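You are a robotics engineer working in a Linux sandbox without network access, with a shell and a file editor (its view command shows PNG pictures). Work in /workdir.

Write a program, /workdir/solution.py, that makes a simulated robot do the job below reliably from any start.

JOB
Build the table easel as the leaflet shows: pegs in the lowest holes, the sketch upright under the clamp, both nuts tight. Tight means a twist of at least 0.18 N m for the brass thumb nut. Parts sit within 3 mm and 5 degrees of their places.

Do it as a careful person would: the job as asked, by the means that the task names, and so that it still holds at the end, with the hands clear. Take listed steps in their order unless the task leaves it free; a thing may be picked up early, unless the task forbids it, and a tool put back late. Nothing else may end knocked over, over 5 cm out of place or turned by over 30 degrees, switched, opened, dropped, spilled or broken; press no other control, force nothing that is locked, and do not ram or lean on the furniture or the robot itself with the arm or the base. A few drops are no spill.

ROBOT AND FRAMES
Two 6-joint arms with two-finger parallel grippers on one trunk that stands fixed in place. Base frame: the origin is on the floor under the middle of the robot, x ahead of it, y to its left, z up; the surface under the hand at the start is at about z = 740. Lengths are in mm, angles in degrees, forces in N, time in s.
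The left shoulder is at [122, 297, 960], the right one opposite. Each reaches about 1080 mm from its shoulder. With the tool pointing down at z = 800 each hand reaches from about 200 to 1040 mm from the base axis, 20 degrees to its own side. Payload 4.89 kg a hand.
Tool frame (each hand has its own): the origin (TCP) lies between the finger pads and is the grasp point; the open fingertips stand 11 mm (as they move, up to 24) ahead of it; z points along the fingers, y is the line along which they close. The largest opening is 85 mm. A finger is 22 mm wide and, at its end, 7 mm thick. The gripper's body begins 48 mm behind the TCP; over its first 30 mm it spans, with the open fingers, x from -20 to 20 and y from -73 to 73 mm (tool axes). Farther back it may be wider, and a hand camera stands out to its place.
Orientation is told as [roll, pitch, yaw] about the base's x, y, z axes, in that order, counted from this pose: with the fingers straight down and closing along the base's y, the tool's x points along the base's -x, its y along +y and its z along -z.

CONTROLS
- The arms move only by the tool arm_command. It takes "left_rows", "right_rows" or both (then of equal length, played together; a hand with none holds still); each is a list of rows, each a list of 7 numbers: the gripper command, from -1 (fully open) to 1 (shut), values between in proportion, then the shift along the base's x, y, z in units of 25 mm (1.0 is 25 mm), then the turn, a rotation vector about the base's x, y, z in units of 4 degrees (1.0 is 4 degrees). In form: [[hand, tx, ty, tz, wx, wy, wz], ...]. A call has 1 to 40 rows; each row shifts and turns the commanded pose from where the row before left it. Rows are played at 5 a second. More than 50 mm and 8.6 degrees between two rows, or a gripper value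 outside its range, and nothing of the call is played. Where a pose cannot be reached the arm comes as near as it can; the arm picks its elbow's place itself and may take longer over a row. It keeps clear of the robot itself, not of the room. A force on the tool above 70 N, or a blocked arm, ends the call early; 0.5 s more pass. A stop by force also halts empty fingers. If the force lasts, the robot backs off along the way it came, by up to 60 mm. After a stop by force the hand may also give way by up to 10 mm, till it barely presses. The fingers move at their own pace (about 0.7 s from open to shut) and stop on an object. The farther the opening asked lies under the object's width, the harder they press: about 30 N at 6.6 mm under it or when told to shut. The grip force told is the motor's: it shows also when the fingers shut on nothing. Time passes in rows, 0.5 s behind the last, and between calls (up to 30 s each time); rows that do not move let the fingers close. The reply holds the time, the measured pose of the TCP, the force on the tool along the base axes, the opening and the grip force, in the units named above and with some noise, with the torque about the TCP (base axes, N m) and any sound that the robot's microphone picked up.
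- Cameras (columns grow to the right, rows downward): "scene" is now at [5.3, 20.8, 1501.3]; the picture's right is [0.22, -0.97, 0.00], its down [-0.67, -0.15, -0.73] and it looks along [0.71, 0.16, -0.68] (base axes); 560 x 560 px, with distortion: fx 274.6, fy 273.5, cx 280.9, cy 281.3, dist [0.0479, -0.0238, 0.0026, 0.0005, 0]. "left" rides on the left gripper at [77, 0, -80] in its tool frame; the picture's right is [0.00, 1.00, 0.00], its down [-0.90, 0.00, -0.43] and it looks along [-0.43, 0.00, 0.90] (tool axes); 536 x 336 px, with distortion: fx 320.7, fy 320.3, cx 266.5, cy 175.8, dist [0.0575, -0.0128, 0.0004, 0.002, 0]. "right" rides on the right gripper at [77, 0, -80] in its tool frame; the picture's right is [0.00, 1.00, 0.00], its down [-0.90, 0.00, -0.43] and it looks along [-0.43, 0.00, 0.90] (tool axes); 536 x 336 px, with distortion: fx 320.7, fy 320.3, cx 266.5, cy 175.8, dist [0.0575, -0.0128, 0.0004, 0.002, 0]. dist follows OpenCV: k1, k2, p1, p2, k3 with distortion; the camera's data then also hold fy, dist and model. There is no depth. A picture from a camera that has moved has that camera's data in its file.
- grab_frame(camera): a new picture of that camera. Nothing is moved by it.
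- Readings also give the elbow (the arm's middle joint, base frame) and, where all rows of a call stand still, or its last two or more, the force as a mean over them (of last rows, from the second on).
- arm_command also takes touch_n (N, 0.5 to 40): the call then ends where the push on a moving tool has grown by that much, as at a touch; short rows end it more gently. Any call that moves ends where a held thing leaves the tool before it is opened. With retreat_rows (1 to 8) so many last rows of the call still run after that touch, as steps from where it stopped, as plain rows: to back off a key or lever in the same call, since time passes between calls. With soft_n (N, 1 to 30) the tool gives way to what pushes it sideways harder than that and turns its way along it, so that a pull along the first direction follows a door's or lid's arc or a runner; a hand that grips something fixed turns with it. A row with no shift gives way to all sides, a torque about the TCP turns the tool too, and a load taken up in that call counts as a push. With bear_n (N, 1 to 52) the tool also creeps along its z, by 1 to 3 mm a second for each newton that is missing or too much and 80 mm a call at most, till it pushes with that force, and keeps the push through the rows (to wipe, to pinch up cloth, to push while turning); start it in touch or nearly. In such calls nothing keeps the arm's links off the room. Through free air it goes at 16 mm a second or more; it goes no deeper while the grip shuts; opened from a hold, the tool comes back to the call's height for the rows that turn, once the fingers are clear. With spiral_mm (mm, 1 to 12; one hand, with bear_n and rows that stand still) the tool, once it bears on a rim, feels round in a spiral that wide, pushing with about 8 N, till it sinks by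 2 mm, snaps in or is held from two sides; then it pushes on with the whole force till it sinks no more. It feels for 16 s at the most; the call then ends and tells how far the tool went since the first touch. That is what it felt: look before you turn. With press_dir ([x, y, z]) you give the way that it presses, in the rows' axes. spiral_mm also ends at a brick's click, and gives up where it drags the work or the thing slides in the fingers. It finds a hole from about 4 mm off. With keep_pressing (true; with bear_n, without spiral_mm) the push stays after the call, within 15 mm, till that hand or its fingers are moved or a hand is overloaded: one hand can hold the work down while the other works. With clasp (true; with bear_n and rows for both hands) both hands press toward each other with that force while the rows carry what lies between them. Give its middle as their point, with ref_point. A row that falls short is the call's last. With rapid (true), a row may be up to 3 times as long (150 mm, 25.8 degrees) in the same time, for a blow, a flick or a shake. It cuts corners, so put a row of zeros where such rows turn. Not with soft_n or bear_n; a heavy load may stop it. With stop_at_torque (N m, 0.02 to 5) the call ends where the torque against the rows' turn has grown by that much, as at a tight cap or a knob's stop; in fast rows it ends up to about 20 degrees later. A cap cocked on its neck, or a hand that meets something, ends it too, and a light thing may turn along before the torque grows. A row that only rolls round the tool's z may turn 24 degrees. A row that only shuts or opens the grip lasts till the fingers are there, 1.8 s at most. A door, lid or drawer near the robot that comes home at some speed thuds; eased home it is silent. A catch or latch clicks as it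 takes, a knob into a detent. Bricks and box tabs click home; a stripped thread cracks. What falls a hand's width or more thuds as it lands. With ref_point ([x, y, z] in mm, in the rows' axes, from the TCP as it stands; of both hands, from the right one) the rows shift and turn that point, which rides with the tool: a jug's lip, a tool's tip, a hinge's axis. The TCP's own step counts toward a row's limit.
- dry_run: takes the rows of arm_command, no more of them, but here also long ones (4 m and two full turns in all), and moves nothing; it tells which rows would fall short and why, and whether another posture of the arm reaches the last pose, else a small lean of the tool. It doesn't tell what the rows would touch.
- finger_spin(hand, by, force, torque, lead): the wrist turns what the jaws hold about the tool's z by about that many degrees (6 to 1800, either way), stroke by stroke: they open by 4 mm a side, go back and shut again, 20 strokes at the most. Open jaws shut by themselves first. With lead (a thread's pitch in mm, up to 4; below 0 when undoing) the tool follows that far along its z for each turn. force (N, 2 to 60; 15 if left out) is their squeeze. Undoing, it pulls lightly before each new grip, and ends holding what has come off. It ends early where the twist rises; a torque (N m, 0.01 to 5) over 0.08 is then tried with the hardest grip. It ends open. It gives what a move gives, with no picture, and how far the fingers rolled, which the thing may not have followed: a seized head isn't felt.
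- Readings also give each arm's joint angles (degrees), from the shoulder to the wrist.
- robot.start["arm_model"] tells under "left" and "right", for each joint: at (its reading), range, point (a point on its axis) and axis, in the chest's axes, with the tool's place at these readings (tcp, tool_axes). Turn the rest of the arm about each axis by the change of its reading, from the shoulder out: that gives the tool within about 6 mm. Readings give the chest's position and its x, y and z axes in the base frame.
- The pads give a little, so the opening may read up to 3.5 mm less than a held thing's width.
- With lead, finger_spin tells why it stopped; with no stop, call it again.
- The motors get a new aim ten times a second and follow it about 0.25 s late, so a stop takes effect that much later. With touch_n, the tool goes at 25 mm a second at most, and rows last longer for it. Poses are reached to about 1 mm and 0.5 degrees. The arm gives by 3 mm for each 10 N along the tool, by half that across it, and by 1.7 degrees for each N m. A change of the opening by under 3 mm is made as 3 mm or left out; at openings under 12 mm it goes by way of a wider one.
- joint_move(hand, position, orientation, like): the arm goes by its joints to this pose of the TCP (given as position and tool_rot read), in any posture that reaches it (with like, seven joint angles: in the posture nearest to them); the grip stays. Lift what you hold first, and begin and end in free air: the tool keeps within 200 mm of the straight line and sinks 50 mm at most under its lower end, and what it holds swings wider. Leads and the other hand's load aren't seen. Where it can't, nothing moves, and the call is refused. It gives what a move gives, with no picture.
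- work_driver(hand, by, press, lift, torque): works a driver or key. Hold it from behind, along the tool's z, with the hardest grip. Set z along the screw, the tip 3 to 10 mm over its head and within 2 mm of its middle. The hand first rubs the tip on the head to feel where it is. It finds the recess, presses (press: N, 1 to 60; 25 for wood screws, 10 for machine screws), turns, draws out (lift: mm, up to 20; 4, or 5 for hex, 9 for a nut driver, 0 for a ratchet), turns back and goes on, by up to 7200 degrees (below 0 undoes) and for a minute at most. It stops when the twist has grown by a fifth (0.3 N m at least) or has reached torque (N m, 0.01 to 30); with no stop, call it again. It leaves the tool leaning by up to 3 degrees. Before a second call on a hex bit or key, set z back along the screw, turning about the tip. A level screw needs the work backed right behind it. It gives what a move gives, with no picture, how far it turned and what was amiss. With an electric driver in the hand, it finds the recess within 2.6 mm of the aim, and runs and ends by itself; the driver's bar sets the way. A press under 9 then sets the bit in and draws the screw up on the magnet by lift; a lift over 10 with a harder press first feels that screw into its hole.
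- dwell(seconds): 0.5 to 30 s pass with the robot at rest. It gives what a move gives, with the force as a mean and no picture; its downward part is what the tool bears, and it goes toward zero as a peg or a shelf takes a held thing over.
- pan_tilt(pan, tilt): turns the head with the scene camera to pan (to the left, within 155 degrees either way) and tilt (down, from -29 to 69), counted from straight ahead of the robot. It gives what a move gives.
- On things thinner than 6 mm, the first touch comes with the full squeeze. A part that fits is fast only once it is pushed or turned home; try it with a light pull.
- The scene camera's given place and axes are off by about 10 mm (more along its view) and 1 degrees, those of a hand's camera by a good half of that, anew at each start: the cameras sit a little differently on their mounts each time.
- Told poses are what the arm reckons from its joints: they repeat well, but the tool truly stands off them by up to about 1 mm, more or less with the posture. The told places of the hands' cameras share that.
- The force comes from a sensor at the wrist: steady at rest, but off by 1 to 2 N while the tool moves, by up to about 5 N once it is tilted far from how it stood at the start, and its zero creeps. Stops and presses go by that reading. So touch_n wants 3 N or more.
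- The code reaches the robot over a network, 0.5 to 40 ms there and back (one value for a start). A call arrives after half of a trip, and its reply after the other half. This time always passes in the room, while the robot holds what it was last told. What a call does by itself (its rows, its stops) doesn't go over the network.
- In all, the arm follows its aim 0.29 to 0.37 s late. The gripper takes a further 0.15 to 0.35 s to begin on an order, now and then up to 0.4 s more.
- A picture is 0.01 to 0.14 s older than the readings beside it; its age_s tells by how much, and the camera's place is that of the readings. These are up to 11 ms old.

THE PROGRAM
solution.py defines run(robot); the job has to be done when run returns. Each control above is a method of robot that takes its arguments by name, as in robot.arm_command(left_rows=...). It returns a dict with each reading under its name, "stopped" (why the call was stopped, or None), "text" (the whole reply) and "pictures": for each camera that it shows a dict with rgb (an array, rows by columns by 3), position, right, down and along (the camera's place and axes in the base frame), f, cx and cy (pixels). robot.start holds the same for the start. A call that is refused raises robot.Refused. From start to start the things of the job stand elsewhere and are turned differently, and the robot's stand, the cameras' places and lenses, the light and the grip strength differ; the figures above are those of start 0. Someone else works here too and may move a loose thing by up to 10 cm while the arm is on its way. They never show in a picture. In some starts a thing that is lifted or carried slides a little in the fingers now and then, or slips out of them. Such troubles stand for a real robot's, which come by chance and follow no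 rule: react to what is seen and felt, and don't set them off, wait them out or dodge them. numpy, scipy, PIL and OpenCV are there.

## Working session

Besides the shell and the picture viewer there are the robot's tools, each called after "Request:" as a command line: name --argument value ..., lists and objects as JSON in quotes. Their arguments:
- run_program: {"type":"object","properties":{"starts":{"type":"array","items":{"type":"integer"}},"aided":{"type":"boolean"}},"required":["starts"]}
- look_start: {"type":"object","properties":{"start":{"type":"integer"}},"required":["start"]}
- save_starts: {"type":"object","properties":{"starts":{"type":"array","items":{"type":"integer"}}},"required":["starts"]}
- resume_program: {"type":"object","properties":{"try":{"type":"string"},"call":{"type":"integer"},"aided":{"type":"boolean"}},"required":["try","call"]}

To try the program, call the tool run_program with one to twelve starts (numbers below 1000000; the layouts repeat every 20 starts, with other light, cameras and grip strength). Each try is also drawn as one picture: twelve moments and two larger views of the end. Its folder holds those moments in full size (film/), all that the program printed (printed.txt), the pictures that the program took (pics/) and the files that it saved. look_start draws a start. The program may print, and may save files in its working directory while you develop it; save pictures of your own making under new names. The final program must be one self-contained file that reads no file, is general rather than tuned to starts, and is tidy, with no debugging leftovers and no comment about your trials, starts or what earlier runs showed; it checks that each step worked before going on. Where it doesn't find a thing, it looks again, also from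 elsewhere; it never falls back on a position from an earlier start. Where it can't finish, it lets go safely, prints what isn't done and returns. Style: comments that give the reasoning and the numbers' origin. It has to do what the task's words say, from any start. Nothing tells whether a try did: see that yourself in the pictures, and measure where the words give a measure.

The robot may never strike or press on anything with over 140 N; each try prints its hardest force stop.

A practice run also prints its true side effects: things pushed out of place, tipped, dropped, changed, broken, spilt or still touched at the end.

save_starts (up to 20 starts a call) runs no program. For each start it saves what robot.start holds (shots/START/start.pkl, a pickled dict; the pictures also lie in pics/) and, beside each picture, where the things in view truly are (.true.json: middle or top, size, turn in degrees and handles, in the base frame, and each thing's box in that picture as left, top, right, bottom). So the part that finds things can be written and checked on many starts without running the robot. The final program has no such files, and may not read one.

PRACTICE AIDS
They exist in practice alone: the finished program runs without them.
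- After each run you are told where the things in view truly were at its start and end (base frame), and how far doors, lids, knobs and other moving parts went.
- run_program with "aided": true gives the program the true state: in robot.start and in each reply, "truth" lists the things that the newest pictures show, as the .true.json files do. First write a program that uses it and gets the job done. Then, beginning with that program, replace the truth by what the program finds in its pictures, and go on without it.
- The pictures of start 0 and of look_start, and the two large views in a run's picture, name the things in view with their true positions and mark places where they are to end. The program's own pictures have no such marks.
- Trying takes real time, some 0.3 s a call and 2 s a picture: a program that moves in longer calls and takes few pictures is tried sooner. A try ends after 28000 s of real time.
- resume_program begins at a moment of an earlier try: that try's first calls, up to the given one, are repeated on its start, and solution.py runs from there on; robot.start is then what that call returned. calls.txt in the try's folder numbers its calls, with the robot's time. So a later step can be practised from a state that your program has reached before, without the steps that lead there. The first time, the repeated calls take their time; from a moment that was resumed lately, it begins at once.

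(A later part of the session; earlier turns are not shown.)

View /workdir/m0.png

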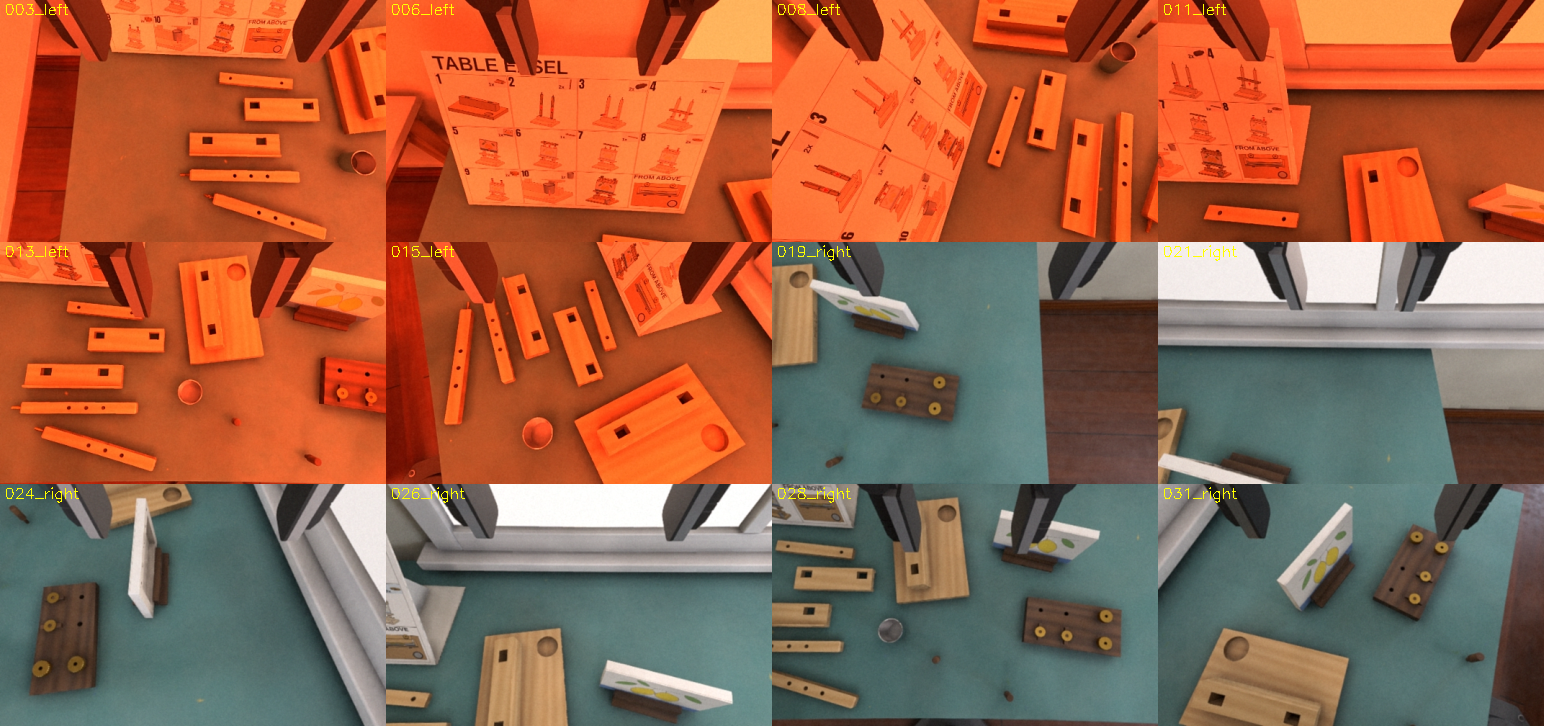

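View /workdir/m1.png

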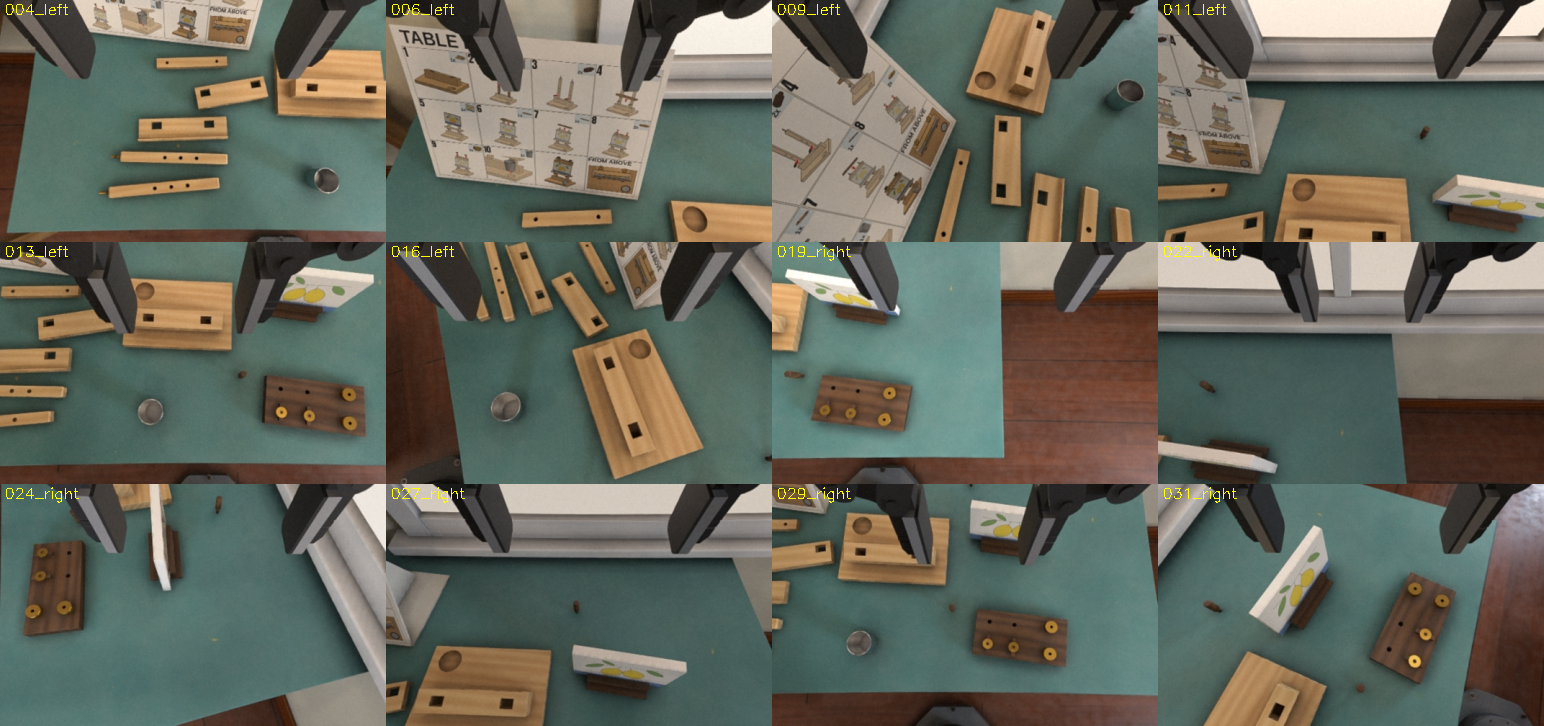

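Request:
save_starts --starts '[100,101,102,103,104,105,106,107,108,109,110,111,112,113,114,115,116,117,118,119]'

```text
shots/100: start.pkl, pics/000_scene.true.json, pics/000_right.true.json, pics/000_left.true.json
shots/101: start.pkl, pics/000_scene.true.json, pics/000_right.true.json, pics/000_left.true.json
shots/102: start.pkl, pics/000_scene.true.json, pics/000_right.true.json, pics/000_left.true.json
shots/103: start.pkl, pics/000_scene.true.json, pics/000_right.true.json, pics/000_left.true.json
shots/104: start.pkl, pics/000_scene.true.json, pics/000_right.true.json, pics/000_left.true.json
shots/105: start.pkl, pics/000_scene.true.json, pics/000_right.true.json, pics/000_left.true.json
shots/106: start.pkl, pics/000_scene.true.json, pics/000_right.true.json, pics/000_left.true.json
shots/107: start.pkl, pics/000_scene.true.json, pics/000_right.true.json, pics/000_left.true.json
shots/108: start.pkl, pics/000_scene.true.json, pics/000_right.true.json, pics/000_left.true.json
shots/109: start.pkl, pics/000_scene.true.json, pics/000_right.true.json, pics/000_left.true.json
shots/110: start.pkl, pics/000_scene.true.json, pics/000_right.true.json, pics/000_left.true.json
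shots/111: start.pkl, pics/000_scene.true.json, pics/000_right.true.json, pics/000_left.true.json
shots/112: start.pkl, pics/000_scene.true.json, pics/000_right.true.json, pics/000_left.true.json
shots/113: start.pkl, pics/000_scene.true.json, pics/000_right.true.json, pics/000_left.true.json
shots/114: start.pkl, pics/000_scene.true.json, pics/000_right.true.json, pics/000_left.true.json
shots/115: start.pkl, pics/000_scene.true.json, pics/000_right.true.json, pics/000_left.true.json
shots/116: start.pkl, pics/000_scene.true.json, pics/000_right.true.json, pics/000_left.true.json
shots/117: start.pkl, pics/000_scene.true.json, pics/000_right.true.json, pics/000_left.true.json
shots/118: start.pkl, pics/000_scene.true.json, pics/000_right.true.json, pics/000_left.true.json
shots/119: start.pkl, pics/000_scene.true.json, pics/000_right.true.json, pics/000_left.true.json
```

```bash
cd /workdir/dev && ls /workdir/shots | tr '\n' ' ' && python3 - <<'E'
import glob,cv2,numpy as np
from mont import mont
ims=[]
for s in list(range(100,120)):
    for c in ('left','right','scene'):
        im=cv2.imread(f'/workdir/shots/{s}/pics/000_{c}.png'); im=cv2.resize(im,(128,80),interpolation=cv2.INTER_AREA); ims.append(im)
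for d in sorted(glob.glob('/workdir/runs/02[68]_*')):
    for c in ('left','right','scene'):
        im=cv2.imread(f'{d}/pics/000_{c}.png'); im=cv2.resize(im,(128,80),interpolation=cv2.INTER_AREA); ims.append(im)
for s in list(range(0,20)):
    for c in ('left','right','scene'):
        im=cv2.imread(f'/workdir/shots/{s}/pics/000_{c}.png'); im=cv2.resize(im,(128,80),interpolation=cv2.INTER_AREA); ims.append(im)
mont(ims,'/workdir/m0.png',12,1,flip=False)
E
```

```text
0 1 10 100 101 102 103 104 105 106 107 108 109 11 110 111 112 113 114 115 116 117 118 119 12 13 14 15 16 17 18 19 2 3 4 5 6 7 8 9 
```

View /workdir/m0.png

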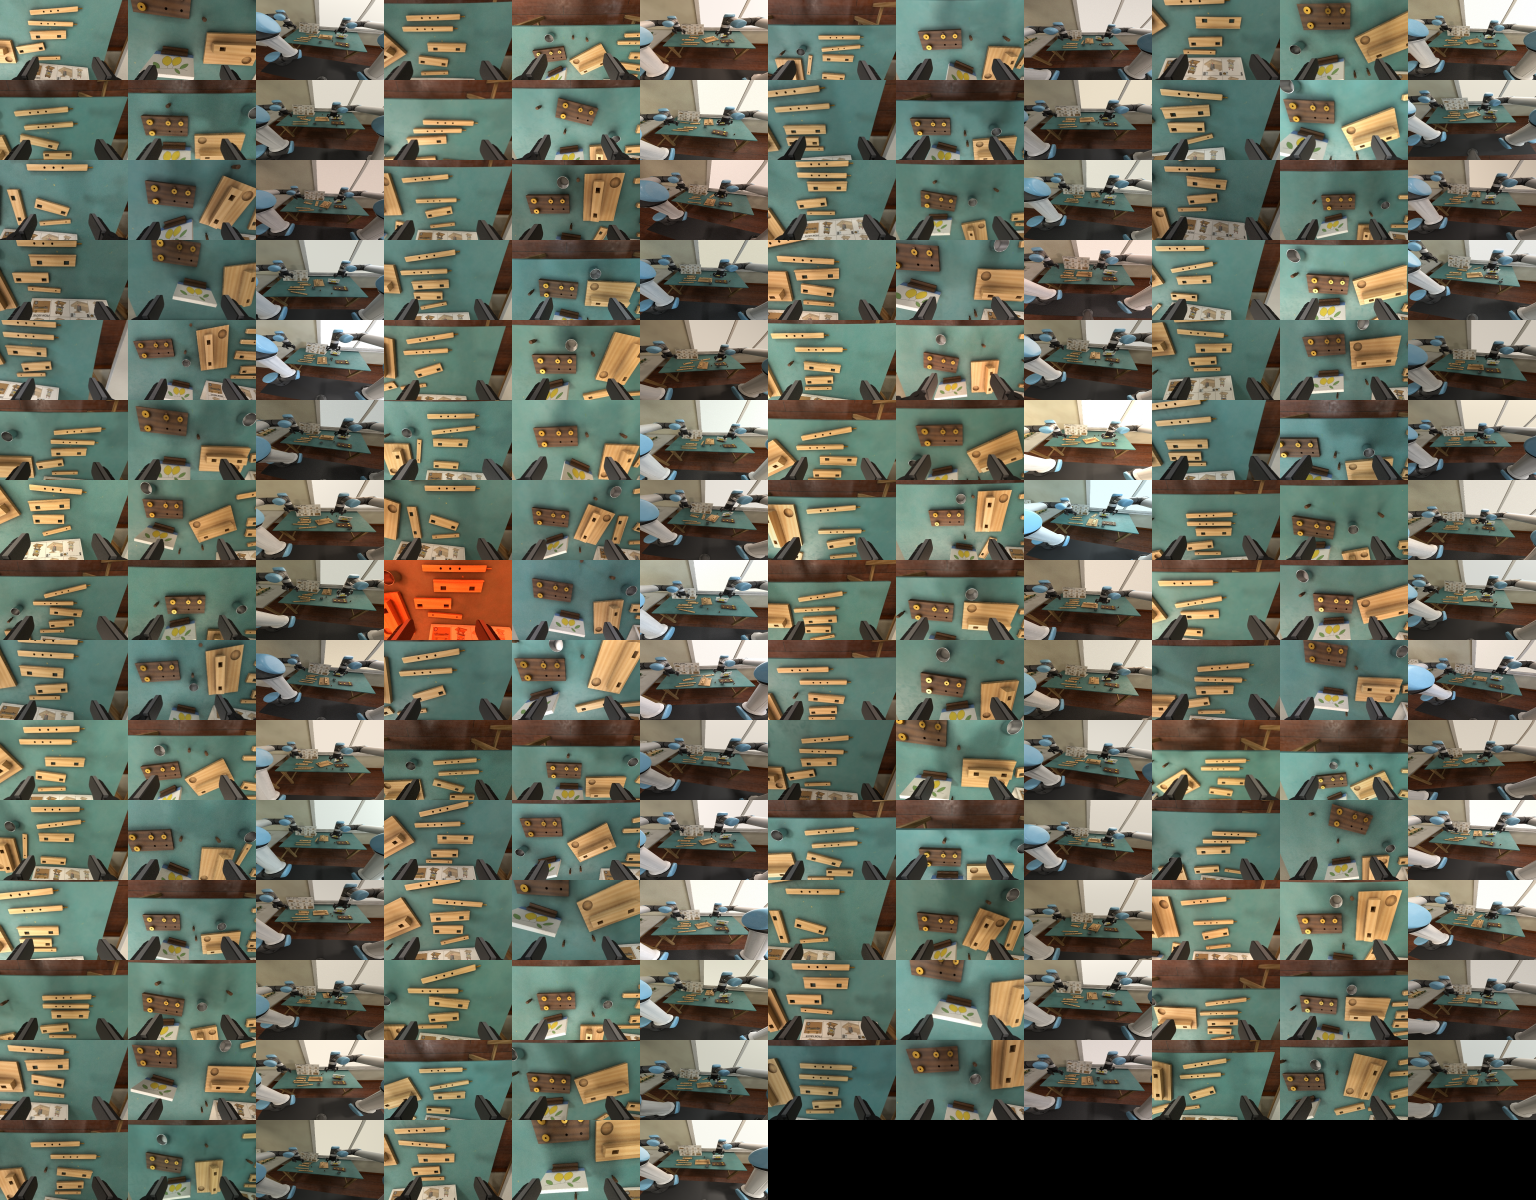

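```bash
cd /workdir/dev && cat layouts.py | head -30 && cat > t_survey.py <<'E'
# offline survey test on the tour pictures of whole runs: t_survey.py RUNDIR...
from offline import *
from layouts import truth
import time,json
g=load('x_dev.py'); globals().update(g); g['extra']=lambda a:''
V='-v' in sys.argv
g['log']=(lambda *a:print(*[('%.2f'%x if isinstance(x,float) else x) for x in a])) if V else lambda *a:LOG.append(a)
NAME={'base':'easel base','ledge':'canvas ledge','canvas':'sketched canvas','clamp':'canvas clamp','rail':'top rail','cup':'steel water cup','upright':'easel upright','peg':'ledge peg','washer':'brass washer','nut':'brass thumb nut','block':'small parts block'}
def tour_views(d,W):
    out=[]
    if os.path.exists(d+'/survey.pkl'):
        for q in pickle.load(open(d+'/survey.pkl','rb')):
            a=W.arms[q['side']=='right']; a.pose,a.width=q['tool'],q['width']
            out.append(View(dict(rgb=q['rgb'],f=q['f'][0],fy=q['f'][1],cx=q['c'][0],cy=q['c'][1],dist=q['dist']),a))
        return out
    for p in [p for p in sorted(glob.glob(d+'/pics/*.png')) if '000_' not in p][:12]:
        j=json.load(open(p[:-3]+'json')); a=W.arms['right' in p[-10:]]
        C=np.eye(4); C[:3,:3]=Rotation.from_matrix(np.array([j['right'],j['down'],j['along']]).T).as_matrix(); C[:3,3]=j['position']
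        k=min(SURVEY,key=lambda s:np.hypot(s[0]-C[0,3],a.sign*s[1]-C[1,3]))
        if np.hypot(k[0]-C[0,3],a.sign*k[1]-C[1,3])>10: continue
        a.pose,a.width=C@inv(CAMERA),k[5]; j['rgb']=cv2.imread(p)[:,:,::-1].copy(); out.append(View(j,a))
    return out
def check(s,W):
    tr=truth(s%20)+[dict(name='ledge peg',centre=c) for c in {4:[(1038,72)],15:[(989,-20)]}.get(s%20,[])]; line=''
    for t in W.things:
        if t.kind not in NAME: continue
        c=apply(t.pose,(t.hull().min(0)+t.hull().max(0))/2); o=min((o for o in tr if o['name']==NAME[t.kind]),key=lambda o:np.hypot(*(c[:2]-o['centre'][:2])))
        e=np.hypot(*(c[:2]-o['centre'][:2])); dy=abs(wrap(heading(t.pose[:3,0])-o['yaw'])) if t.kind in('base','ledge','clamp','canvas') else 0
        if e>5 or dy>3: line+=' !%s:%.0f/%.0f'%(t.kind,e,dy)
    for k,n in list(COUNTS.items())+[('block',1),('leaflet',1)]:
        if sum(t.kind==k for t in W.things)!=n: line+=' MISSING '+k
    return line
if __name__=='__main__':
  for a in sys.argv[1:]:
    if a[0]=='-': continue
    for d in sorted(glob.glob('/workdir/runs/'+a)):
        s=int(d.split('start')[1]); t0=time.time(); LOG=[]; W=Job(FakeRobot(s%20)); DEV['W']=W; views=tour_views(d,W); W.tour=lambda n:views
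        try: W.survey(0); line=check(s,W)
        except Trouble as e: line='!!! '+str(e)
        fs=[l for l in LOG if l[0]=='first sight']
        print(s,len(views),'z%.1f'%(W.table-740),'fs %.2f'%fs[0][1] if fs else '',' '.join('%s%s'%(l[1][:2],l[2][1:]) for l in LOG if l[0]=='  found'),line,'%.0fs'%(time.time()-t0),flush=True)
E
(timeout 570 python3 t_survey.py '026_*' '028_start49' '028_start5[01]' > /tmp/a.txt 2>&1 &  timeout 570 python3 t_survey.py '028_start5[2-9]' '028_start6*' > /tmp/b.txt 2>&1; wait); cat /tmp/a.txt /tmp/b.txt
```

```text
import json,glob,numpy as np
def truth(s):
    out=[]
    for f in glob.glob(f'/workdir/shots/{s}/pics/*.true.json'):
        for t in json.load(open(f))['things']:
            if not any(o['name']==t['name'] and np.allclose(o['centre'],t['centre'],atol=2) for o in out): out.append(t)
    return out
if __name__=='__main__':
    import cv2
    ims=[]
    for s in range(20):
        im=np.full((290,400,3),255,np.uint8); k=1/3
        px=lambda p:(int(200-(p[1]-30)*k),int(280-(p[0]-330)*k))
        for x in range(400,1101,100): cv2.line(im,px((x,-600)),px((x,650)),(225,225,225) if x!=600 else (160,160,160))
        cv2.line(im,px((300,0)),px((1200,0)),(160,160,160))
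        for t in truth(s):
            c=np.array(t['centre'][:2]); a=np.radians(t['yaw']); w,d,h=t['size']
            if t['name']=='easel upright': d=h
            if 'leaflet' in t['name']: d=165
            u=np.array([np.cos(a),np.sin(a)]); v=np.array([-u[1],u[0]])
            col={'easel base':(0,100,200),'steel water cup':(0,0,0),'ledge peg':(0,0,255),'sketched canvas':(200,0,0),'canvas ledge':(0,150,0),'canvas clamp':(150,150,0),'top rail':(150,0,150)}.get(t['name'],(100,100,100))
            cv2.polylines(im,[np.array([px(c+i*u*w/2+j*v*d/2) for i,j in((-1,-1),(1,-1),(1,1),(-1,1))])],True,col,1)
            if t['name'] in('easel base','canvas ledge','canvas clamp','sketched canvas'): cv2.line(im,px(c),px(c-v*(d/2+15)),col,1)
        cv2.putText(im,str(s),(5,20),0,.6,(0,0,0),2); cv2.rectangle(im,(0,0),(399,289),(0,0,0)); ims.append(im)
    cv2.imwrite('/workdir/m0.png',np.vstack([np.hstack(ims[i:i+4]) for i in range(0,20,4)]))
40 12 z0.1 fs 0.89 le.50 ca.71 bl.81 le.85 cl.82 up.86 up.84 ra.84 cu.80 pe.72 pe.66  25s
42 12 z-0.1 fs 0.93 le.56 ca.86 bl.88 le.87 cl.89 up.84 up.85 ra.80 cu.88 pe.79 pe.73  26s
43 12 z-0.9 fs 0.96 le.51 ca.82 bl.88 le.85 cl.89 up.88 up.85 ra.82 cu.84 pe.78 pe.76  20s
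46 12 z-0.7 fs 0.95 le.58 ca.88 bl.87 le.85 cl.85 up.84 up.81 ra.81 cu.86 pe.77 pe.74  21s
47 12 z-0.0 fs 0.96 le.54 ca.81 bl.87 le.87 cl.86 up.83 up.77 ra.83 cu.82 pe.74 pe.66  26s
48 12 z-0.2 fs 0.94 le.47 ca.79 bl.84 le.59 cl.60 up.58 up.52 ra.60 cu.73 pe.76 pe.67  39s
49 12 z-0.4 fs 0.96 le.52 ca.76 bl.68 le.80 cl.90 up.85 up.83 ra.88 cu.74 pe.67 pe.63  23s
50 12 z-0.6 fs 0.98 le.55 ca.86 bl.88 le.86 cl.88 up.87 up.83 ra.83 cu.87 pe.76 pe.71  21s
51 12 z-0.4 fs 0.95 le.56 ca.75 bl.69 le.88 cl.90 up.86 up.84 ra.86 cu.88 pe.78 pe.59  27s
numpy/_core/fromnumeric.py:3860: RuntimeWarning: Mean of empty slice.
  return _methods._mean(a, axis=axis, dtype=dtype,
numpy/_core/_methods.py:136: RuntimeWarning: invalid value encountered in divide
  ret = um.true_divide(
52 12 z-0.4 fs 0.92 le.63 ca.71 bl.80 le.31 cl.33 up.25 ra.39 cu.48 pe.59 pe.56  !cup:692/0 !peg:226/0 MISSING upright MISSING ledge MISSING clamp MISSING rail 51s
53 12 z0.8 fs 0.93 le.58 ca.86 bl.88 le.88 cl.86 up.80 up.84 ra.84 cu.79 pe.76 pe.70  20s
55 12 z-0.3 fs 0.93 le.53 ca.85 bl.87 le.85 cl.87 up.85 up.83 ra.87 cu.84 pe.77 pe.73  21s
56 12 z0.2 fs 0.97 le.55 ca.84 bl.80 le.87 cl.87 up.85 up.87 ra.80 cu.84 pe.75 pe.71  24s
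57 12 z-1.1 fs 0.97 le.54 ca.85 bl.89 le.89 cl.87 up.87 up.86 ra.88 cu.88 pe.77 pe.77  21s
58 12 z0.7 fs 0.90 le.56 ca.81 bl.90 le.87 cl.89 up.87 up.86 ra.84 cu.85 pe.78 pe.76  21s
60 12 z-0.5 fs 0.91 le.53 ca.83 bl.91 le.85 cl.86 up.86 up.84 ra.86 cu.89 pe.79 pe.77  26s
61 12 z0.9 fs 0.87 le.53 ca.83 bl.89 le.77 cl.76 up.74 up.69 ra.67 cu.87 pe.79 pe.76  22s
64 12 z-0.5 fs 0.95 le.55 ca.82 bl.86 le.86 cl.87 up.83 up.78 ra.82 cu.86 pe.73 pe.69  23s
```

```bash
cd /workdir/dev && python3 - <<'E'
import cv2,numpy as np
im=cv2.imread('/workdir/runs/028_start52/pics/013_left.png')[::-1,::-1,::-1].astype(float)
im2=cv2.imread('/workdir/runs/028_start52/pics/028_right.png')[::-1,::-1,::-1].astype(float)
def p(im,x,y,n,ref=None):
    x=int(x/.72);y=int(y/.72); c=im[y-1:y+2,x-1:x+2].reshape(-1,3); l=np.log(c+4); t=np.c_[l[:,0]-l[:,1],l[:,2]-l[:,1],l[:,1]]
    print(n,c.mean(0).round(),(t.mean(0)-(0 if ref is None else ref)).round(2),t.std(0).round(2)); return t.mean(0)
T=p(im,270,145,'teal'); p(im,200,205,'teal',T); p(im,40,100,'teal',T); p(im,240,95,'wood',T); p(im,70,138,'wood',T); p(im,350,45,'white',T);p(im,335,57,'lemon',T); p(im,335,140,'dark',T); p(im,340,150,'brass',T); p(im,235,180,'peg',T); p(im,190,150,'cup',T)
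T=p(im2,240,140,'teal'); p(im2,180,90,'wood',T);p(im2,310,40,'white',T);p(im2,300,140,'dark',T)
E
```

```text
teal [229.  99.  46.] [ 0.82 -0.72  4.63] [0.01 0.04 0.03]
teal [203.  87.  40.] [ 0.01  0.   -0.12] [0.02 0.04 0.03]
teal [194.  84.  40.] [-0.01  0.03 -0.15] [0.01 0.03 0.02]
wood [255. 122.  41.] [-0.1  -0.31  0.21] [0.01 0.02 0.01]
wood [254.  97.  28.] [ 0.12 -0.42 -0.02] [0.02 0.03 0.03]
white [255. 143.  71.] [-0.25  0.05  0.36] [0.02 0.01 0.02]
lemon [254. 125.  17.] [-0.12 -1.1   0.23] [0.01 0.04 0.01]
dark [206.  50.  17.] [ 0.54 -0.24 -0.64] [0.03 0.04 0.04]
brass [254.  96.  19.] [ 0.14 -0.75 -0.03] [0.06 0.08 0.07]
peg [193.  48.  18.] [ 0.52 -0.18 -0.69] [0.06 0.15 0.14]
cup [249.  78.  35.] [ 0.31 -0.03 -0.22] [0.03 0.03 0.05]
teal [ 76. 100.  95.] [-0.26 -0.04  4.64] [0.02 0.01 0.02]
wood [182. 140.  96.] [ 0.51 -0.32  0.33] [0.   0.02 0.02]
white [ 94. 122. 120.] [0.01 0.03 0.2 ] [0.01 0.01 0.01]
dark [90. 66. 53.] [ 0.56 -0.16 -0.4 ] [0.01 0.01 0.03]
```

```bash
cd /workdir/dev && python3 - <<'E'
from ed import *
sub('p9_job.py','''        """Learn the table's tints, and the cameras' mounts from the base, which way round
        ever its edges fit best."""
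        for arm in self.arms:
            tints = np.vstack([v.tints()[~v.blind] for v in views if v.arm is arm])
            arm.teal = np.median(tints[tints[:, 0] < -0.13], 0)
        trials = []
        for _, place, under in Plan(views, self.table).candidates("base", False):
            results = []
            for arm in self.arms:
                arm.mount = CAMERA
                results.append((*calibrate(arm, [v for v in views if v.arm is arm], place @ under), arm.mount))
            trials.append((sum(edges for _, edges, _ in results) / 2, results))
        edges, results = max(trials, key=lambda trial: trial[0], default=(0, None))
        log("first sight", edges, [(untwist(inv(CAMERA) @ m), b[2, 3]) for b, _, m in results])  #DEV
        if edges < 0.6:
            raise Trouble("the base is not in sight")
        for arm, (_, _, mount) in zip(self.arms, results):
            arm.mount = mount
        for view in views:
            view.hang()
        self.table = np.mean([base[2, 3] for base, _, _ in results])
        self.base = Thing("base", results[0][0])
''','''        """Learn the table's tints, and the cameras' mounts from the base, which way round
        ever its edges fit best."""
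        for arm in self.arms:
            # The table top is the least red thing in view, and fills about half of it.
            tints = np.vstack([v.tints()[~v.blind & (v.rgb[..., 0] < 250)] for v in views if v.arm is arm])
            arm.teal = np.median(tints[tints[:, 0] < np.percentile(tints[:, 0], 15) + 0.1], 0)

        def best(arm, guesses):
            results = []
            for guess in guesses:
                arm.mount = CAMERA
                results.append((*calibrate(arm, [v for v in views if v.arm is arm], guess), arm.mount))
            return max(results, key=lambda result: result[1], default=(None, 0, CAMERA))

        # A camera that sees little of the base may settle on wrong edges, so it starts once
        # more from where the other one has found it.
        guesses = [place @ under for _, place, under in Plan(views, self.table).candidates("base", False)]
        results = [best(arm, guesses) for arm in self.arms]
        surer = max(results, key=lambda result: result[1])
        results = [result if result is surer else max(result, best(arm, surer[:1]), key=lambda result: result[1])
                   for arm, result in zip(self.arms, results)] if guesses else results
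        log("first sight", min(r[1] for r in results), [(untwist(inv(CAMERA) @ m), b[2, 3], e) for b, e, m in results])  #DEV
        if min(edges for _, edges, _ in results) < 0.65 or gap(results[0][0], results[1][0])[0] > 10:
            raise Trouble("the base is not in sight")
        for arm, (_, _, mount) in zip(self.arms, results):
            arm.mount = mount
        for view in views:
            view.hang()
        self.table = np.mean([base[2, 3] for base, _, _ in results])
        self.base = Thing("base", surer[0])
''')
sub('p7_sight.py','''    red, blue, light = np.moveaxis(view.tints() - view.arm.teal, 2, 0)
''','''    red, blue, light = np.moveaxis(view.tints() - view.arm.teal, 2, 0)
    bare = np.hypot(red, blue) < 0.1
    light = light - (np.median(light[bare]) if bare.mean() > 0.03 else 0)     # the exposure follows the view
    # Where red is overexposed, the other two tints have to tell what is not table.
    red = np.where((view.rgb[..., 0] > 250) & ((blue < -0.15) | (light > 0.25)), np.maximum(red, 0.4), red)
''')
sub('x_dev.py',"    if W.base is not None and DEV['shots']:","    if DEV['shots']:")
E
(timeout 570 python3 t_survey.py '028_start52' '026_start48' '028_start6[01]' '028_start49' '028_start51' '014_start[0-4]' > /tmp/a.txt 2>&1 &  timeout 570 python3 t_survey.py '014_start[5-9]' '015_start1[0-7]' > /tmp/b.txt 2>&1; wait); cat /tmp/a.txt /tmp/b.txt
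```

```text
52 12 z-0.5 fs 0.91 le.44 ca.82 bl.85 le.80 cl.76 up.75 up.72 ra.77 cu.77 pe.63 pe.62  MISSING leaflet 20s
48 12 z-0.2 fs 0.94 le.47 ca.79 bl.84 le.59 cl.60 up.58 up.57 ra.60 cu.73 pe.76 pe.67  31s
60 12 z-1.6 fs 0.88 le.53 ca.78 bl.88 le.86 cl.86 up.88 up.83 ra.85 cu.89 pe.80 pe.73  18s
61 12 z0.9 fs 0.81 le.53 ca.83 bl.89 le.77 cl.76 up.73 up.69 ra.67 cu.87 pe.79 pe.76  24s
49 12 z-0.5 fs 0.92 le.52 ca.75 bl.69 le.80 cl.90 up.84 up.83 ra.89 cu.74 pe.70 pe.64  21s
51 12 z-0.4 fs 0.95 le.56 ca.75 bl.69 le.88 cl.90 up.86 up.84 ra.86 cu.88 pe.79 pe.59  22s
0 12 z-1.1 fs 0.90 le.53 ca.81 bl.91 le.86 cl.87 up.85 up.84 ra.85 cu.87 pe.84 pe.80  29s
1 12 z-0.1 fs 0.85 le.62 ca.80 bl.92 le.80 cl.82 up.77 up.75 ra.79 cu.80 pe.78 pe.75  19s
2 12 z-1.2 fs 0.94 le.58 ca.87 bl.91 le.91 cl.89 up.84 up.83 ra.88 cu.89 pe.79 pe.77  22s
3 12 z-0.2 fs 0.97 le.55 ca.86 bl.93 le.89 cl.88 up.84 up.83 ra.84 cu.90 pe.80 pe.78  16s
4 12 z-1.2 fs 0.90 le.59 ca.78 bl.84 le.86 cl.87 up.82 up.83 ra.79 cu.85 pe.72 pe.67  25s
5 12 z-0.9 fs 0.94 le.57 ca.85 bl.92 le.88 cl.89 up.85 up.82 ra.83 cu.89 pe.79 pe.78  21s
6 12 z-0.0 fs 0.94 le.61 ca.85 bl.91 le.90 cl.85 up.83 up.85 ra.82 cu.86 pe.76 pe.75  20s
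7 12 z0.2 fs 0.94 le.55 ca.85 bl.91 le.88 cl.90 up.87 up.86 ra.89 cu.84 pe.79 pe.77  21s
8 12 z-0.9 fs 0.94 le.54 ca.82 bl.90 le.84 cl.87 up.86 up.80 ra.87 cu.84 pe.77 pe.76  23s
9 12 z-0.0 fs 0.93 le.52 ca.75 bl.73 le.82 cl.90 up.85 up.82 ra.87 cu.81 pe.71 pe.66  22s
10 12 z-0.5 fs 0.98 le.57 ca.86 bl.90 le.86 cl.89 up.85 up.78 ra.82 cu.88 pe.77 pe.74  24s
11 12 z-1.3 fs 0.94 le.49 ca.85 bl.85 le.73 cl.75 up.69 up.71 ra.74 cu.84 pe.68 pe.65  27s
12 12 z-0.3 fs 0.92 le.54 ca.85 bl.87 le.89 cl.87 up.84 up.77 ra.89 cu.85 pe.78 pe.73  20s
13 12 z1.1 fs 0.94 le.58 ca.82 bl.87 le.88 cl.86 up.83 up.84 ra.81 cu.85 pe.76 pe.74  18s
14 12 z0.3 fs 0.92 le.54 ca.77 bl.93 le.85 cl.87 up.80 up.81 ra.86 cu.82 pe.73 pe.67  21s
15 12 z-0.7 fs 0.91 le.53 ca.84 bl.82 le.88 cl.88 up.85 up.82 ra.87 cu.84 pe.74 pe.70  21s
16 12 z-1.2 fs 0.97 le.55 ca.86 bl.81 le.87 cl.89 up.84 up.84 ra.82 cu.85 pe.79 pe.78  16s
17 12 z-0.8 fs 0.94 le.54 ca.88 bl.89 le.89 cl.89 up.84 up.82 ra.88 cu.90 pe.79 pe.77  12s
```

```bash
cd /workdir/dev && grep -h -B1 "SLID" /workdir/runs/028_start*/log.txt | grep "in hand" | sed 's/  */ /g' | cut -c1-150; echo; for s in 56 57 61 64; do echo "=== $s"; ./lg.sh 028_start$s 5 0 | grep -v guard | head -40; done
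```

```text
 283.4 in hand [ 0.79 0.07 0.04 0. -0. -0. ] 0.62 loose [0.68 0.38 6.55] 0.79
 369.6 in hand [ 0.37 -0.02 0.04 -0. -0. -0. ] 0.60 loose [-3.58 0.78 -6.11] 0.77
 379.9 in hand [ 2.87 -0.06 0.2 -0. -0. 0. ] 0.44 loose [-0.71 2.48 13.88] 0.81
 276.6 in hand [-1.67 0.11 -0.07 0.01 0. -0. ] 0.51 loose [-1.62 -0.85 -2.91] 0.85
 293.7 in hand [ 0.48 0. 0.03 0. -0. -0. ] 0.00 loose [7.96 3.26 0.94] 0.62
 337.9 in hand [ 0.11 0.11 -0.01 0.01 -0. -0. ] 0.51 loose [-1.34 0.57 -1.93] 0.69
 354.2 in hand [ 0.11 0. 0.01 -0. -0. -0. ] 0.43 loose [-0.07 0.01 4.55] 0.71
 306.2 in hand [ 0.47 0.04 0.03 0. -0. -0. ] 0.56 loose [-1.29 0.76 -2.42] 0.71
 83.7 in hand [ 0.23 -0.23 0.07 0.01 0.01 0.13] 0.32 loose [ 0.96 -0. 2.45] 0.96
 92.4 in hand [ 1.62 -0.48 -0.07 0.01 -0.01 0.22] 0.24 loose [ 0.06 -6.98 4.72] 0.89
 183.2 in hand [ 0.18 -0.32 0.01 0.01 0. 0.13] 0.18 loose [ 0.48 -6.47 8.5 ] 0.96
 192.5 in hand [-0.11 -0.01 -0.02 0. -0. 0. ] 0.03 loose [ 1.99 0.32 14.07] 0.90
 187.5 in hand [-1.34 -0.05 -0.12 -0. -0. 0. ] 0.51 loose [-3.44 0.38 -5.6 ] 0.78
 265.9 in hand [ 0.77 -0.02 0.02 -0. -0. 0. ] 0.52 loose [-3.5 1.78 -5.39] 0.76
 183.8 in hand [ 0.05 -0.14 -0.06 -0. -0.01 0.13] 0.65 loose [-0.21 -0.03 -0.91] 0.81
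 217.3 in hand [-0.5 -0.07 -0. -0. 0. 0.11] 0.62 loose [-0.14 -3.16 3.23] 0.81
 240.9 in hand [ 1.5 0.17 0.02 0. 0. -0.11] 0.42 loose [-6.2 0.04 0.13] 0.86
 571.1 in hand [ 0.03 0.52 -0.04 -0.01 -0. -0.13] 0.50 loose [-0.09 -7.04 0.61] 0.92
 653.6 in hand [-0.34 0.13 -0.06 0. -0. 0.04] 0.57 loose [ 0.12 -2.19 -0.23] 0.83
 90.9 in hand [-0.18 -0.19 -0.41 -0.07 -0.04 0.03] 0.51 loose [-0.02 -2.3 -0.13] 0.97
 251.7 in hand [ 0.59 0.07 0.02 0. -0. -0. ] 0.60 loose [-2.24 1.24 -3.02] 0.85
 266.1 in hand [ 0.14 -0. 0.01 -0. -0. 0. ] 0.38 loose [-0.18 0.29 -1.8 ] 0.75
1095.0 in hand [ 2.33 -0.02 0.03 0. 0.01 -0. ] 0.54 loose [-1.06 0.09 6.02] 0.88
 79.4 in hand [ 0.56 0.11 0.03 0.01 -0. -0. ] 0.53 loose [-2.32 2.07 -2.58] 0.81
 246.5 in hand [ 0.88 0.03 0.09 0. -0. -0. ] 0.60 loose [-1.65 1. -2.39] 0.77
 261.3 in hand [-0.31 -0.02 0.06 -0. 0. 0. ] 0.62 loose [ 0.48 -0.23 4.37] 0.79
 478.5 in hand [-0.32 0.07 -0.04 0. -0. -0. ] 0.62 loose [ 0.06 -2.19 0.64] 0.81
 84.2 in hand [ 1.26 0.35 -0.01 -0.02 -0. -0.18] 0.18 loose [-0.88 -0.2 -7.89] 0.97
 93.5 in hand [ 0.01 0.24 -0. -0.01 -0. -0.13] 0.12 loose [ -1.84 -0.23 -11.33] 0.96
 190.3 in hand [-1.47 -0.24 -0.09 0.03 -0.01 0.18] 0.31 loose [-0.51 -0.26 -2.99] 0.94
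 280.9 in hand [0.06 0.2 0.23 0.2 0.03 0.19] 0.73 loose [0.09 0.66 0.13] 0.94
 294.1 in hand [-1.68 -0.37 -0.09 0.02 -0.01 0.21] 0.30 loose [ 0.17 -0.08 -3.38] 0.94
 78.2 in hand [ 0.41 -0.11 0.05 -0.01 0. 0. ] 0.49 loose [-2.61 1.44 -4.32] 0.73
 98.1 in hand [-0.07 -0.12 0.02 -0.01 0. 0. ] 0.61 loose [-1.42 0.58 -3.16] 0.82
 267.5 in hand [-0.28 -0.06 -0.07 -0. -0. 0. ] 0.61 loose [-0.48 -0.09 -2.68] 0.78
 377.1 in hand [ 0.9 -0.03 0.04 -0. -0. 0. ] 0.55 loose [-3.05 1.56 -5.36] 0.71
 299.7 in hand [ 0.67 0.03 0.11 0. 0. -0. ] 0.60 loose [-3.02 1.29 -3.75] 0.77
 313.2 in hand [ 0.02 0. 0. 0. 0. -0. ] 0.00 loose [-1.28 6.35 2.27] 0.75
 383.8 in hand [-0. 0. 0. 0. 0. 0.] 0.00 loose [-4.01 7.17 3.05] 0.72
 617.7 in hand [ 0.29 0.04 -0.11 -0. -0.01 0.11] 0.73 loose [-0.26 0.18 -0.68] 0.90
 735.1 in hand [ 0.24 -0.06 0.01 -0. -0. 0. ] 0.53 loose [-1.95 6.33 -0.01] 0.73
 746.1 in hand [ 0.44 0.02 -0.01 -0. 0. -0. ] 0.45 loose [ 1.96 -5.57 -2.24] 0.92

=== 56
 35.2 first sight 0.97 [(array([ 3.02, -3.43, -6.94, 0.21, -0.66, 0.21]), np.float64(741.4996595404442)), (array([ 3.34, 1.28, -7.57, -0.24, 0.76, 0.23]), np.float64(739.
 35.2 == checkpoint 0
 35.2 take cup right merit 0.0 cost 0.0 opening 69
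 56.5 sight cup [ 9.21 3.76 0.02 -0. 0. 0. ] 0.11
 56.5 TROUBLE the cup is not where it was
--
 231.2 [-0.24 -1.81 7.02 -2.04 0.26 0.38] [ 3.79 0.42 25.55] [ 0.19 0.31 -0.01] 22.00
 232.1 [-1.15 -1.4 6.88 -1.44 0.9 -0.13] [-1.99 3.42 24.49] [-0.26 -0.31 -0.05] 22.00
 232.9 [-0.68 -1.18 6.87 -1.83 0.28 -0.37] [ 2.28 -0.21 23.73] [ 0.15 0.24 -0.09] 22.00
 233.8 [-0.98 -1.26 6.77 -1.64 0.85 -0.43] [-1.41 1.44 23.12] [-0.1 -0.17 -0.02] 22.00
 233.8 stuck 0 0 6.77
 233.8 TROUBLE the upright sticks 7 mm short of its place
--
 434.9 take ledge left merit -3.6 cost 0.0 opening 72
 445.2 sight ledge [-0.8 0.23 -0.69 0. 0. -0.08] 0.97
 448.2 down [ 1.17 -0.14 0.08 0.03 0.3 0.15] [-0.4 0.3 0.5] None 
 450.4 shut [ 1.18 -0.03 -0.06 -0.04 0.2 0.22] 50.00 28.30 [-0.59 0.19 0.63]
 452.1 # left ['stopped in row 5 (left hand): the held thing left the tool'] [-0.59 0.19 0.63] 50.00
 452.1 TROUBLE the ledge has slipped out of the fingers
=== 57
 334.9 take ledge left merit -0.1 cost 0.0 opening 72
 345.4 sight ledge [-0.48 -1.3 -0.51 0. 0. -0.03] 0.97
 348.4 down [ 0.37 -0.99 0.29 0.3 -0.1 0.27] [ 1.3 -0.7 -1.9] None 
 350.8 shut [ 1.07 -0.73 -0.58 0.3 0. 0.27] 50.00 33.70 [ 1.17 -0.99 0.03]
 352.2 # left ['stopped in row 5 (left hand): the held thing left the tool'] [ 1.17 -0.99 0.03] 50.00
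 352.2 TROUBLE the ledge has slipped out of the fingers
--
1088.5 [-0.77 0.33 13.72 0.29 0.15 0.03] [0. 0. 0.] [0. 0. 0.] 46.00
1089.3 [-1.05 0.18 10.62 0.19 0.15 0.03] [-0.43 0.26 1.3 ] [-0.07 -0.08 0.02] 46.00
1090.1 [-0.86 0.23 10.62 0.09 0.15 0.03] [-1.45 0.3 5.3 ] [-0.06 -0.11 0. ] 46.00
1091.0 [-0.16 0.47 10.42 -0.11 0.15 0.03] [-1.36 1.43 11.2 ] [-0.26 -0.06 -0.01] 46.00
1091.0 stuck 0.95 -1.65 10.42
1091.8 TROUBLE the cup sticks 10 mm short of its place
=== 61
 289.7 take peg right merit -2.7 cost 0.0 opening 35
 296.2 sight peg [ 0.01 -0.06 -0.35 0. -0. -0.01] 0.80
 299.1 down [-0.06 -0.41 0.38 0.01 -0.04 0.09] [ 0.4 -0.1 -0.4] None 
 301.0 shut [-0.1 -0.41 0.29 0.01 -0.04 0.09] 13.60 28.70 [ 0.38 -0.05 -0.26]
 304.7 # right ['stopped in row 5 (right hand): the held thing left the tool'] [ 0.4 0.1 -1.2] 13.60
 304.7 TROUBLE the peg has slipped out of the fingers
 338.9 == checkpoint 106
 338.9 take peg right merit -2.7 cost 0.0 opening 35
 351.4 sight peg [-0.03 0.47 -0.14 -0. -0. 0. ] 0.76
 354.4 down [ 0.43 -0.23 0.02 -0.1 0.1 0. ] [-1.1 -0.3 -1. ] None 
 356.3 shut [ 0.52 -0.23 -0.02 -0.1 0.1 0. ] 13.90 29.00 [-1.08 -0.41 -0.83]
 365.3 TROUBLE the free hand cannot hold the base
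--
 416.7 take peg right merit -2.8 cost 0.0 opening 35
 429.1 sight peg [-0.06 -1.09 -0.16 0. -0. 0. ] 0.77
 432.0 down [-0.02 -0.52 -0.15 -0.36 0.1 0.09] [-1.1 -0.5 -1. ] None 
 433.9 shut [ 0.07 -0.52 -0.18 -0.36 0.1 0.09] 13.90 28.70 [-1. -0.5 -0.76]
 438.3 # right ['heard: thud', 'stopped in row 9 (right hand): the held thing left the tool'] [-0.6 0. -1.5] 13.90
 438.3 TROUBLE the peg has slipped out of the fingers
 472.8 == checkpoint 306
 472.8 TROUBLE no hand can bring a peg to its place
=== 64
 531.3 == checkpoint 10
 531.3 take rail left merit -4.1 cost 0.0 opening 46
 537.4 sight rail [-0.19 -0.98 -0.66 0. -0. -0.2 ] 0.98
 540.3 down [ 0.49 0.32 -0.63 -0. -0.2 -0.1 ] [-0.5 0.4 0. ] None 
 542.1 shut [ 0.39 0.23 -0.73 -0. -0.2 -0.1 ] 0.00 17.50 [-0.52 0.62 0.33]
 544.2 TROUBLE the fingers did not close on the rail
--
 727.5 shut [ 0.5 0.21 0.05 0.15 -0.2 -0.12] 26.70 20.20 [-0.31 0.89 -0.37]
 735.1 in hand [ 0.24 -0.06 0.01 -0. -0. 0. ] 0.53 loose [-1.95 6.33 -0.01] 0.73
 735.1 SLID
 738.2 # left ['stopped in row 11 (left hand): TOUCH'] [-1. 1.5 -1.8] 26.70
 738.2 set down [0.38 0.11 6.33] [-0.7 0.9 -0.9] stopped in row 11 (left hand): TOUCH
 738.2 TROUBLE the nut met something on the way down
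--
1112.0 spin 1800 -1.97 39.70 [ 0.23 0.09 -1.11] [-0.05 0.01 -0.02]
1112.0 tight True
1114.7 easel [-0.79 0.86 -0.45 -0. 0. -0.07] 0.84
1114.7 result [-0.56 -0.05 1.27 0.27 -0.11 -0. ] 0.87
1114.7 == checkpoint 14
1114.7 TROUBLE no hand can bring a nut to its place
1148.8 == checkpoint 114
1148.8 TROUBLE no hand can bring a nut to its place
```

```bash
cd /workdir/dev && cat > t_hand.py <<'E'
# t_hand.py RUN:TIME ... : zoomed in-hand views with the stored held pose
from vw import *
import sys
from mont import mont
def find(run,tm):
    for p in sorted(glob.glob(f'/workdir/runs/{run}/v*.pkl')):
        if abs(pickle.load(open(p,'rb'))['time']-tm)<.06: return p
if __name__=='__main__':
    ims=[]
    for a in sys.argv[1:]:
        run,tm=a.split(':'); W,arm,v=load(None,find('028_start'+run if len(run)<4 else run,float(tm)))
        im=zoom(v,[arm.load],arm.pose@np.array([0,0,25,1.])[:3] if 0 else apply(arm.pose,(0,0,25)),half=96,s=2)[::-1,::-1].copy(); cv2.putText(im,a+' '+arm.load.kind,(4,16),0,.55,(0,255,255),1); ims.append(im)
    mont(ims,'/workdir/m0.png',4,1,flip=False)
E
for s in 49 50 51 55 56 57 58 61 64; do echo -n "$s: "; awk '/ take /{k=$3} /in hand/{t=$1} /SLID/{printf "%s:%s ",t,k}' /workdir/runs/028_start$s/log.txt; echo; done; python3 t_hand.py 53:74.9 64:735.1 64:313.2 64:383.8 49:379.9 50:293.7 56:240.9 56:571.1 57:1095.0 58:79.4 50:276.6 61:78.2
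```

```text
49: 283.4:peg 369.6:peg 379.9:peg 
50: 276.6:peg 293.7:peg 337.9:peg 354.2:peg 
51: 306.2:peg 
55: 187.5:peg 265.9:peg 
56: 183.8:upright 217.3:upright 240.9:upright 571.1:canvas 653.6:rail 
57: 90.9:base 251.7:peg 266.1:peg 1095.0:cup 
58: 79.4:peg 246.5:peg 261.3:peg 478.5:rail 
61: 78.2:peg 98.1:peg 267.5:peg 377.1:peg 
64: 299.7:peg 313.2:peg 383.8:peg 617.7:rail 735.1:nut 746.1:nut Traceback (most recent call last):
  File "/workdir/dev/t_hand.py", line 11, in <module>
    run,tm=a.split(':'); W,arm,v=load(None,find('028_start'+run if len(run)<4 else run,float(tm)))
                                 ~~~~^^^^^^^^^^^^^^^^^^^^^^^^^^^^^^^^^^^^^^^^^^^^^^^^^^^^^^^^^^^^^
  File "/workdir/dev/vw.py", line 6, in load
    d=pickle.load(open(glob.glob(f'/workdir/runs/{run}*/v{n:03d}.pkl')[0] if isinstance(n,int) else n,'rb'))
                  ~~~~^^^^^^^^^^^^^^^^^^^^^^^^^^^^^^^^^^^^^^^^^^^^^^^^^^^^^^^^^^^^^^^^^^^^^^^^^^^^^^^^^^^^^
TypeError: expected str, bytes or os.PathLike object, not NoneType
```

```bash
cd /workdir/dev && sed -i 's/<.06: return p/<.16: return p/' t_hand.py && python3 t_hand.py 53:74.9 64:735.1 64:313.2 64:383.8 49:379.9 50:293.7 56:240.9 56:571.1 57:1095.0 58:79.4 50:276.6 61:78.2
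```

```text
Traceback (most recent call last):
  File "/workdir/dev/t_hand.py", line 11, in <module>
    run,tm=a.split(':'); W,arm,v=load(None,find('028_start'+run if len(run)<4 else run,float(tm)))
                                 ~~~~^^^^^^^^^^^^^^^^^^^^^^^^^^^^^^^^^^^^^^^^^^^^^^^^^^^^^^^^^^^^^
  File "/workdir/dev/vw.py", line 6, in load
    d=pickle.load(open(glob.glob(f'/workdir/runs/{run}*/v{n:03d}.pkl')[0] if isinstance(n,int) else n,'rb'))
                  ~~~~^^^^^^^^^^^^^^^^^^^^^^^^^^^^^^^^^^^^^^^^^^^^^^^^^^^^^^^^^^^^^^^^^^^^^^^^^^^^^^^^^^^^^
TypeError: expected str, bytes or os.PathLike object, not NoneType
```

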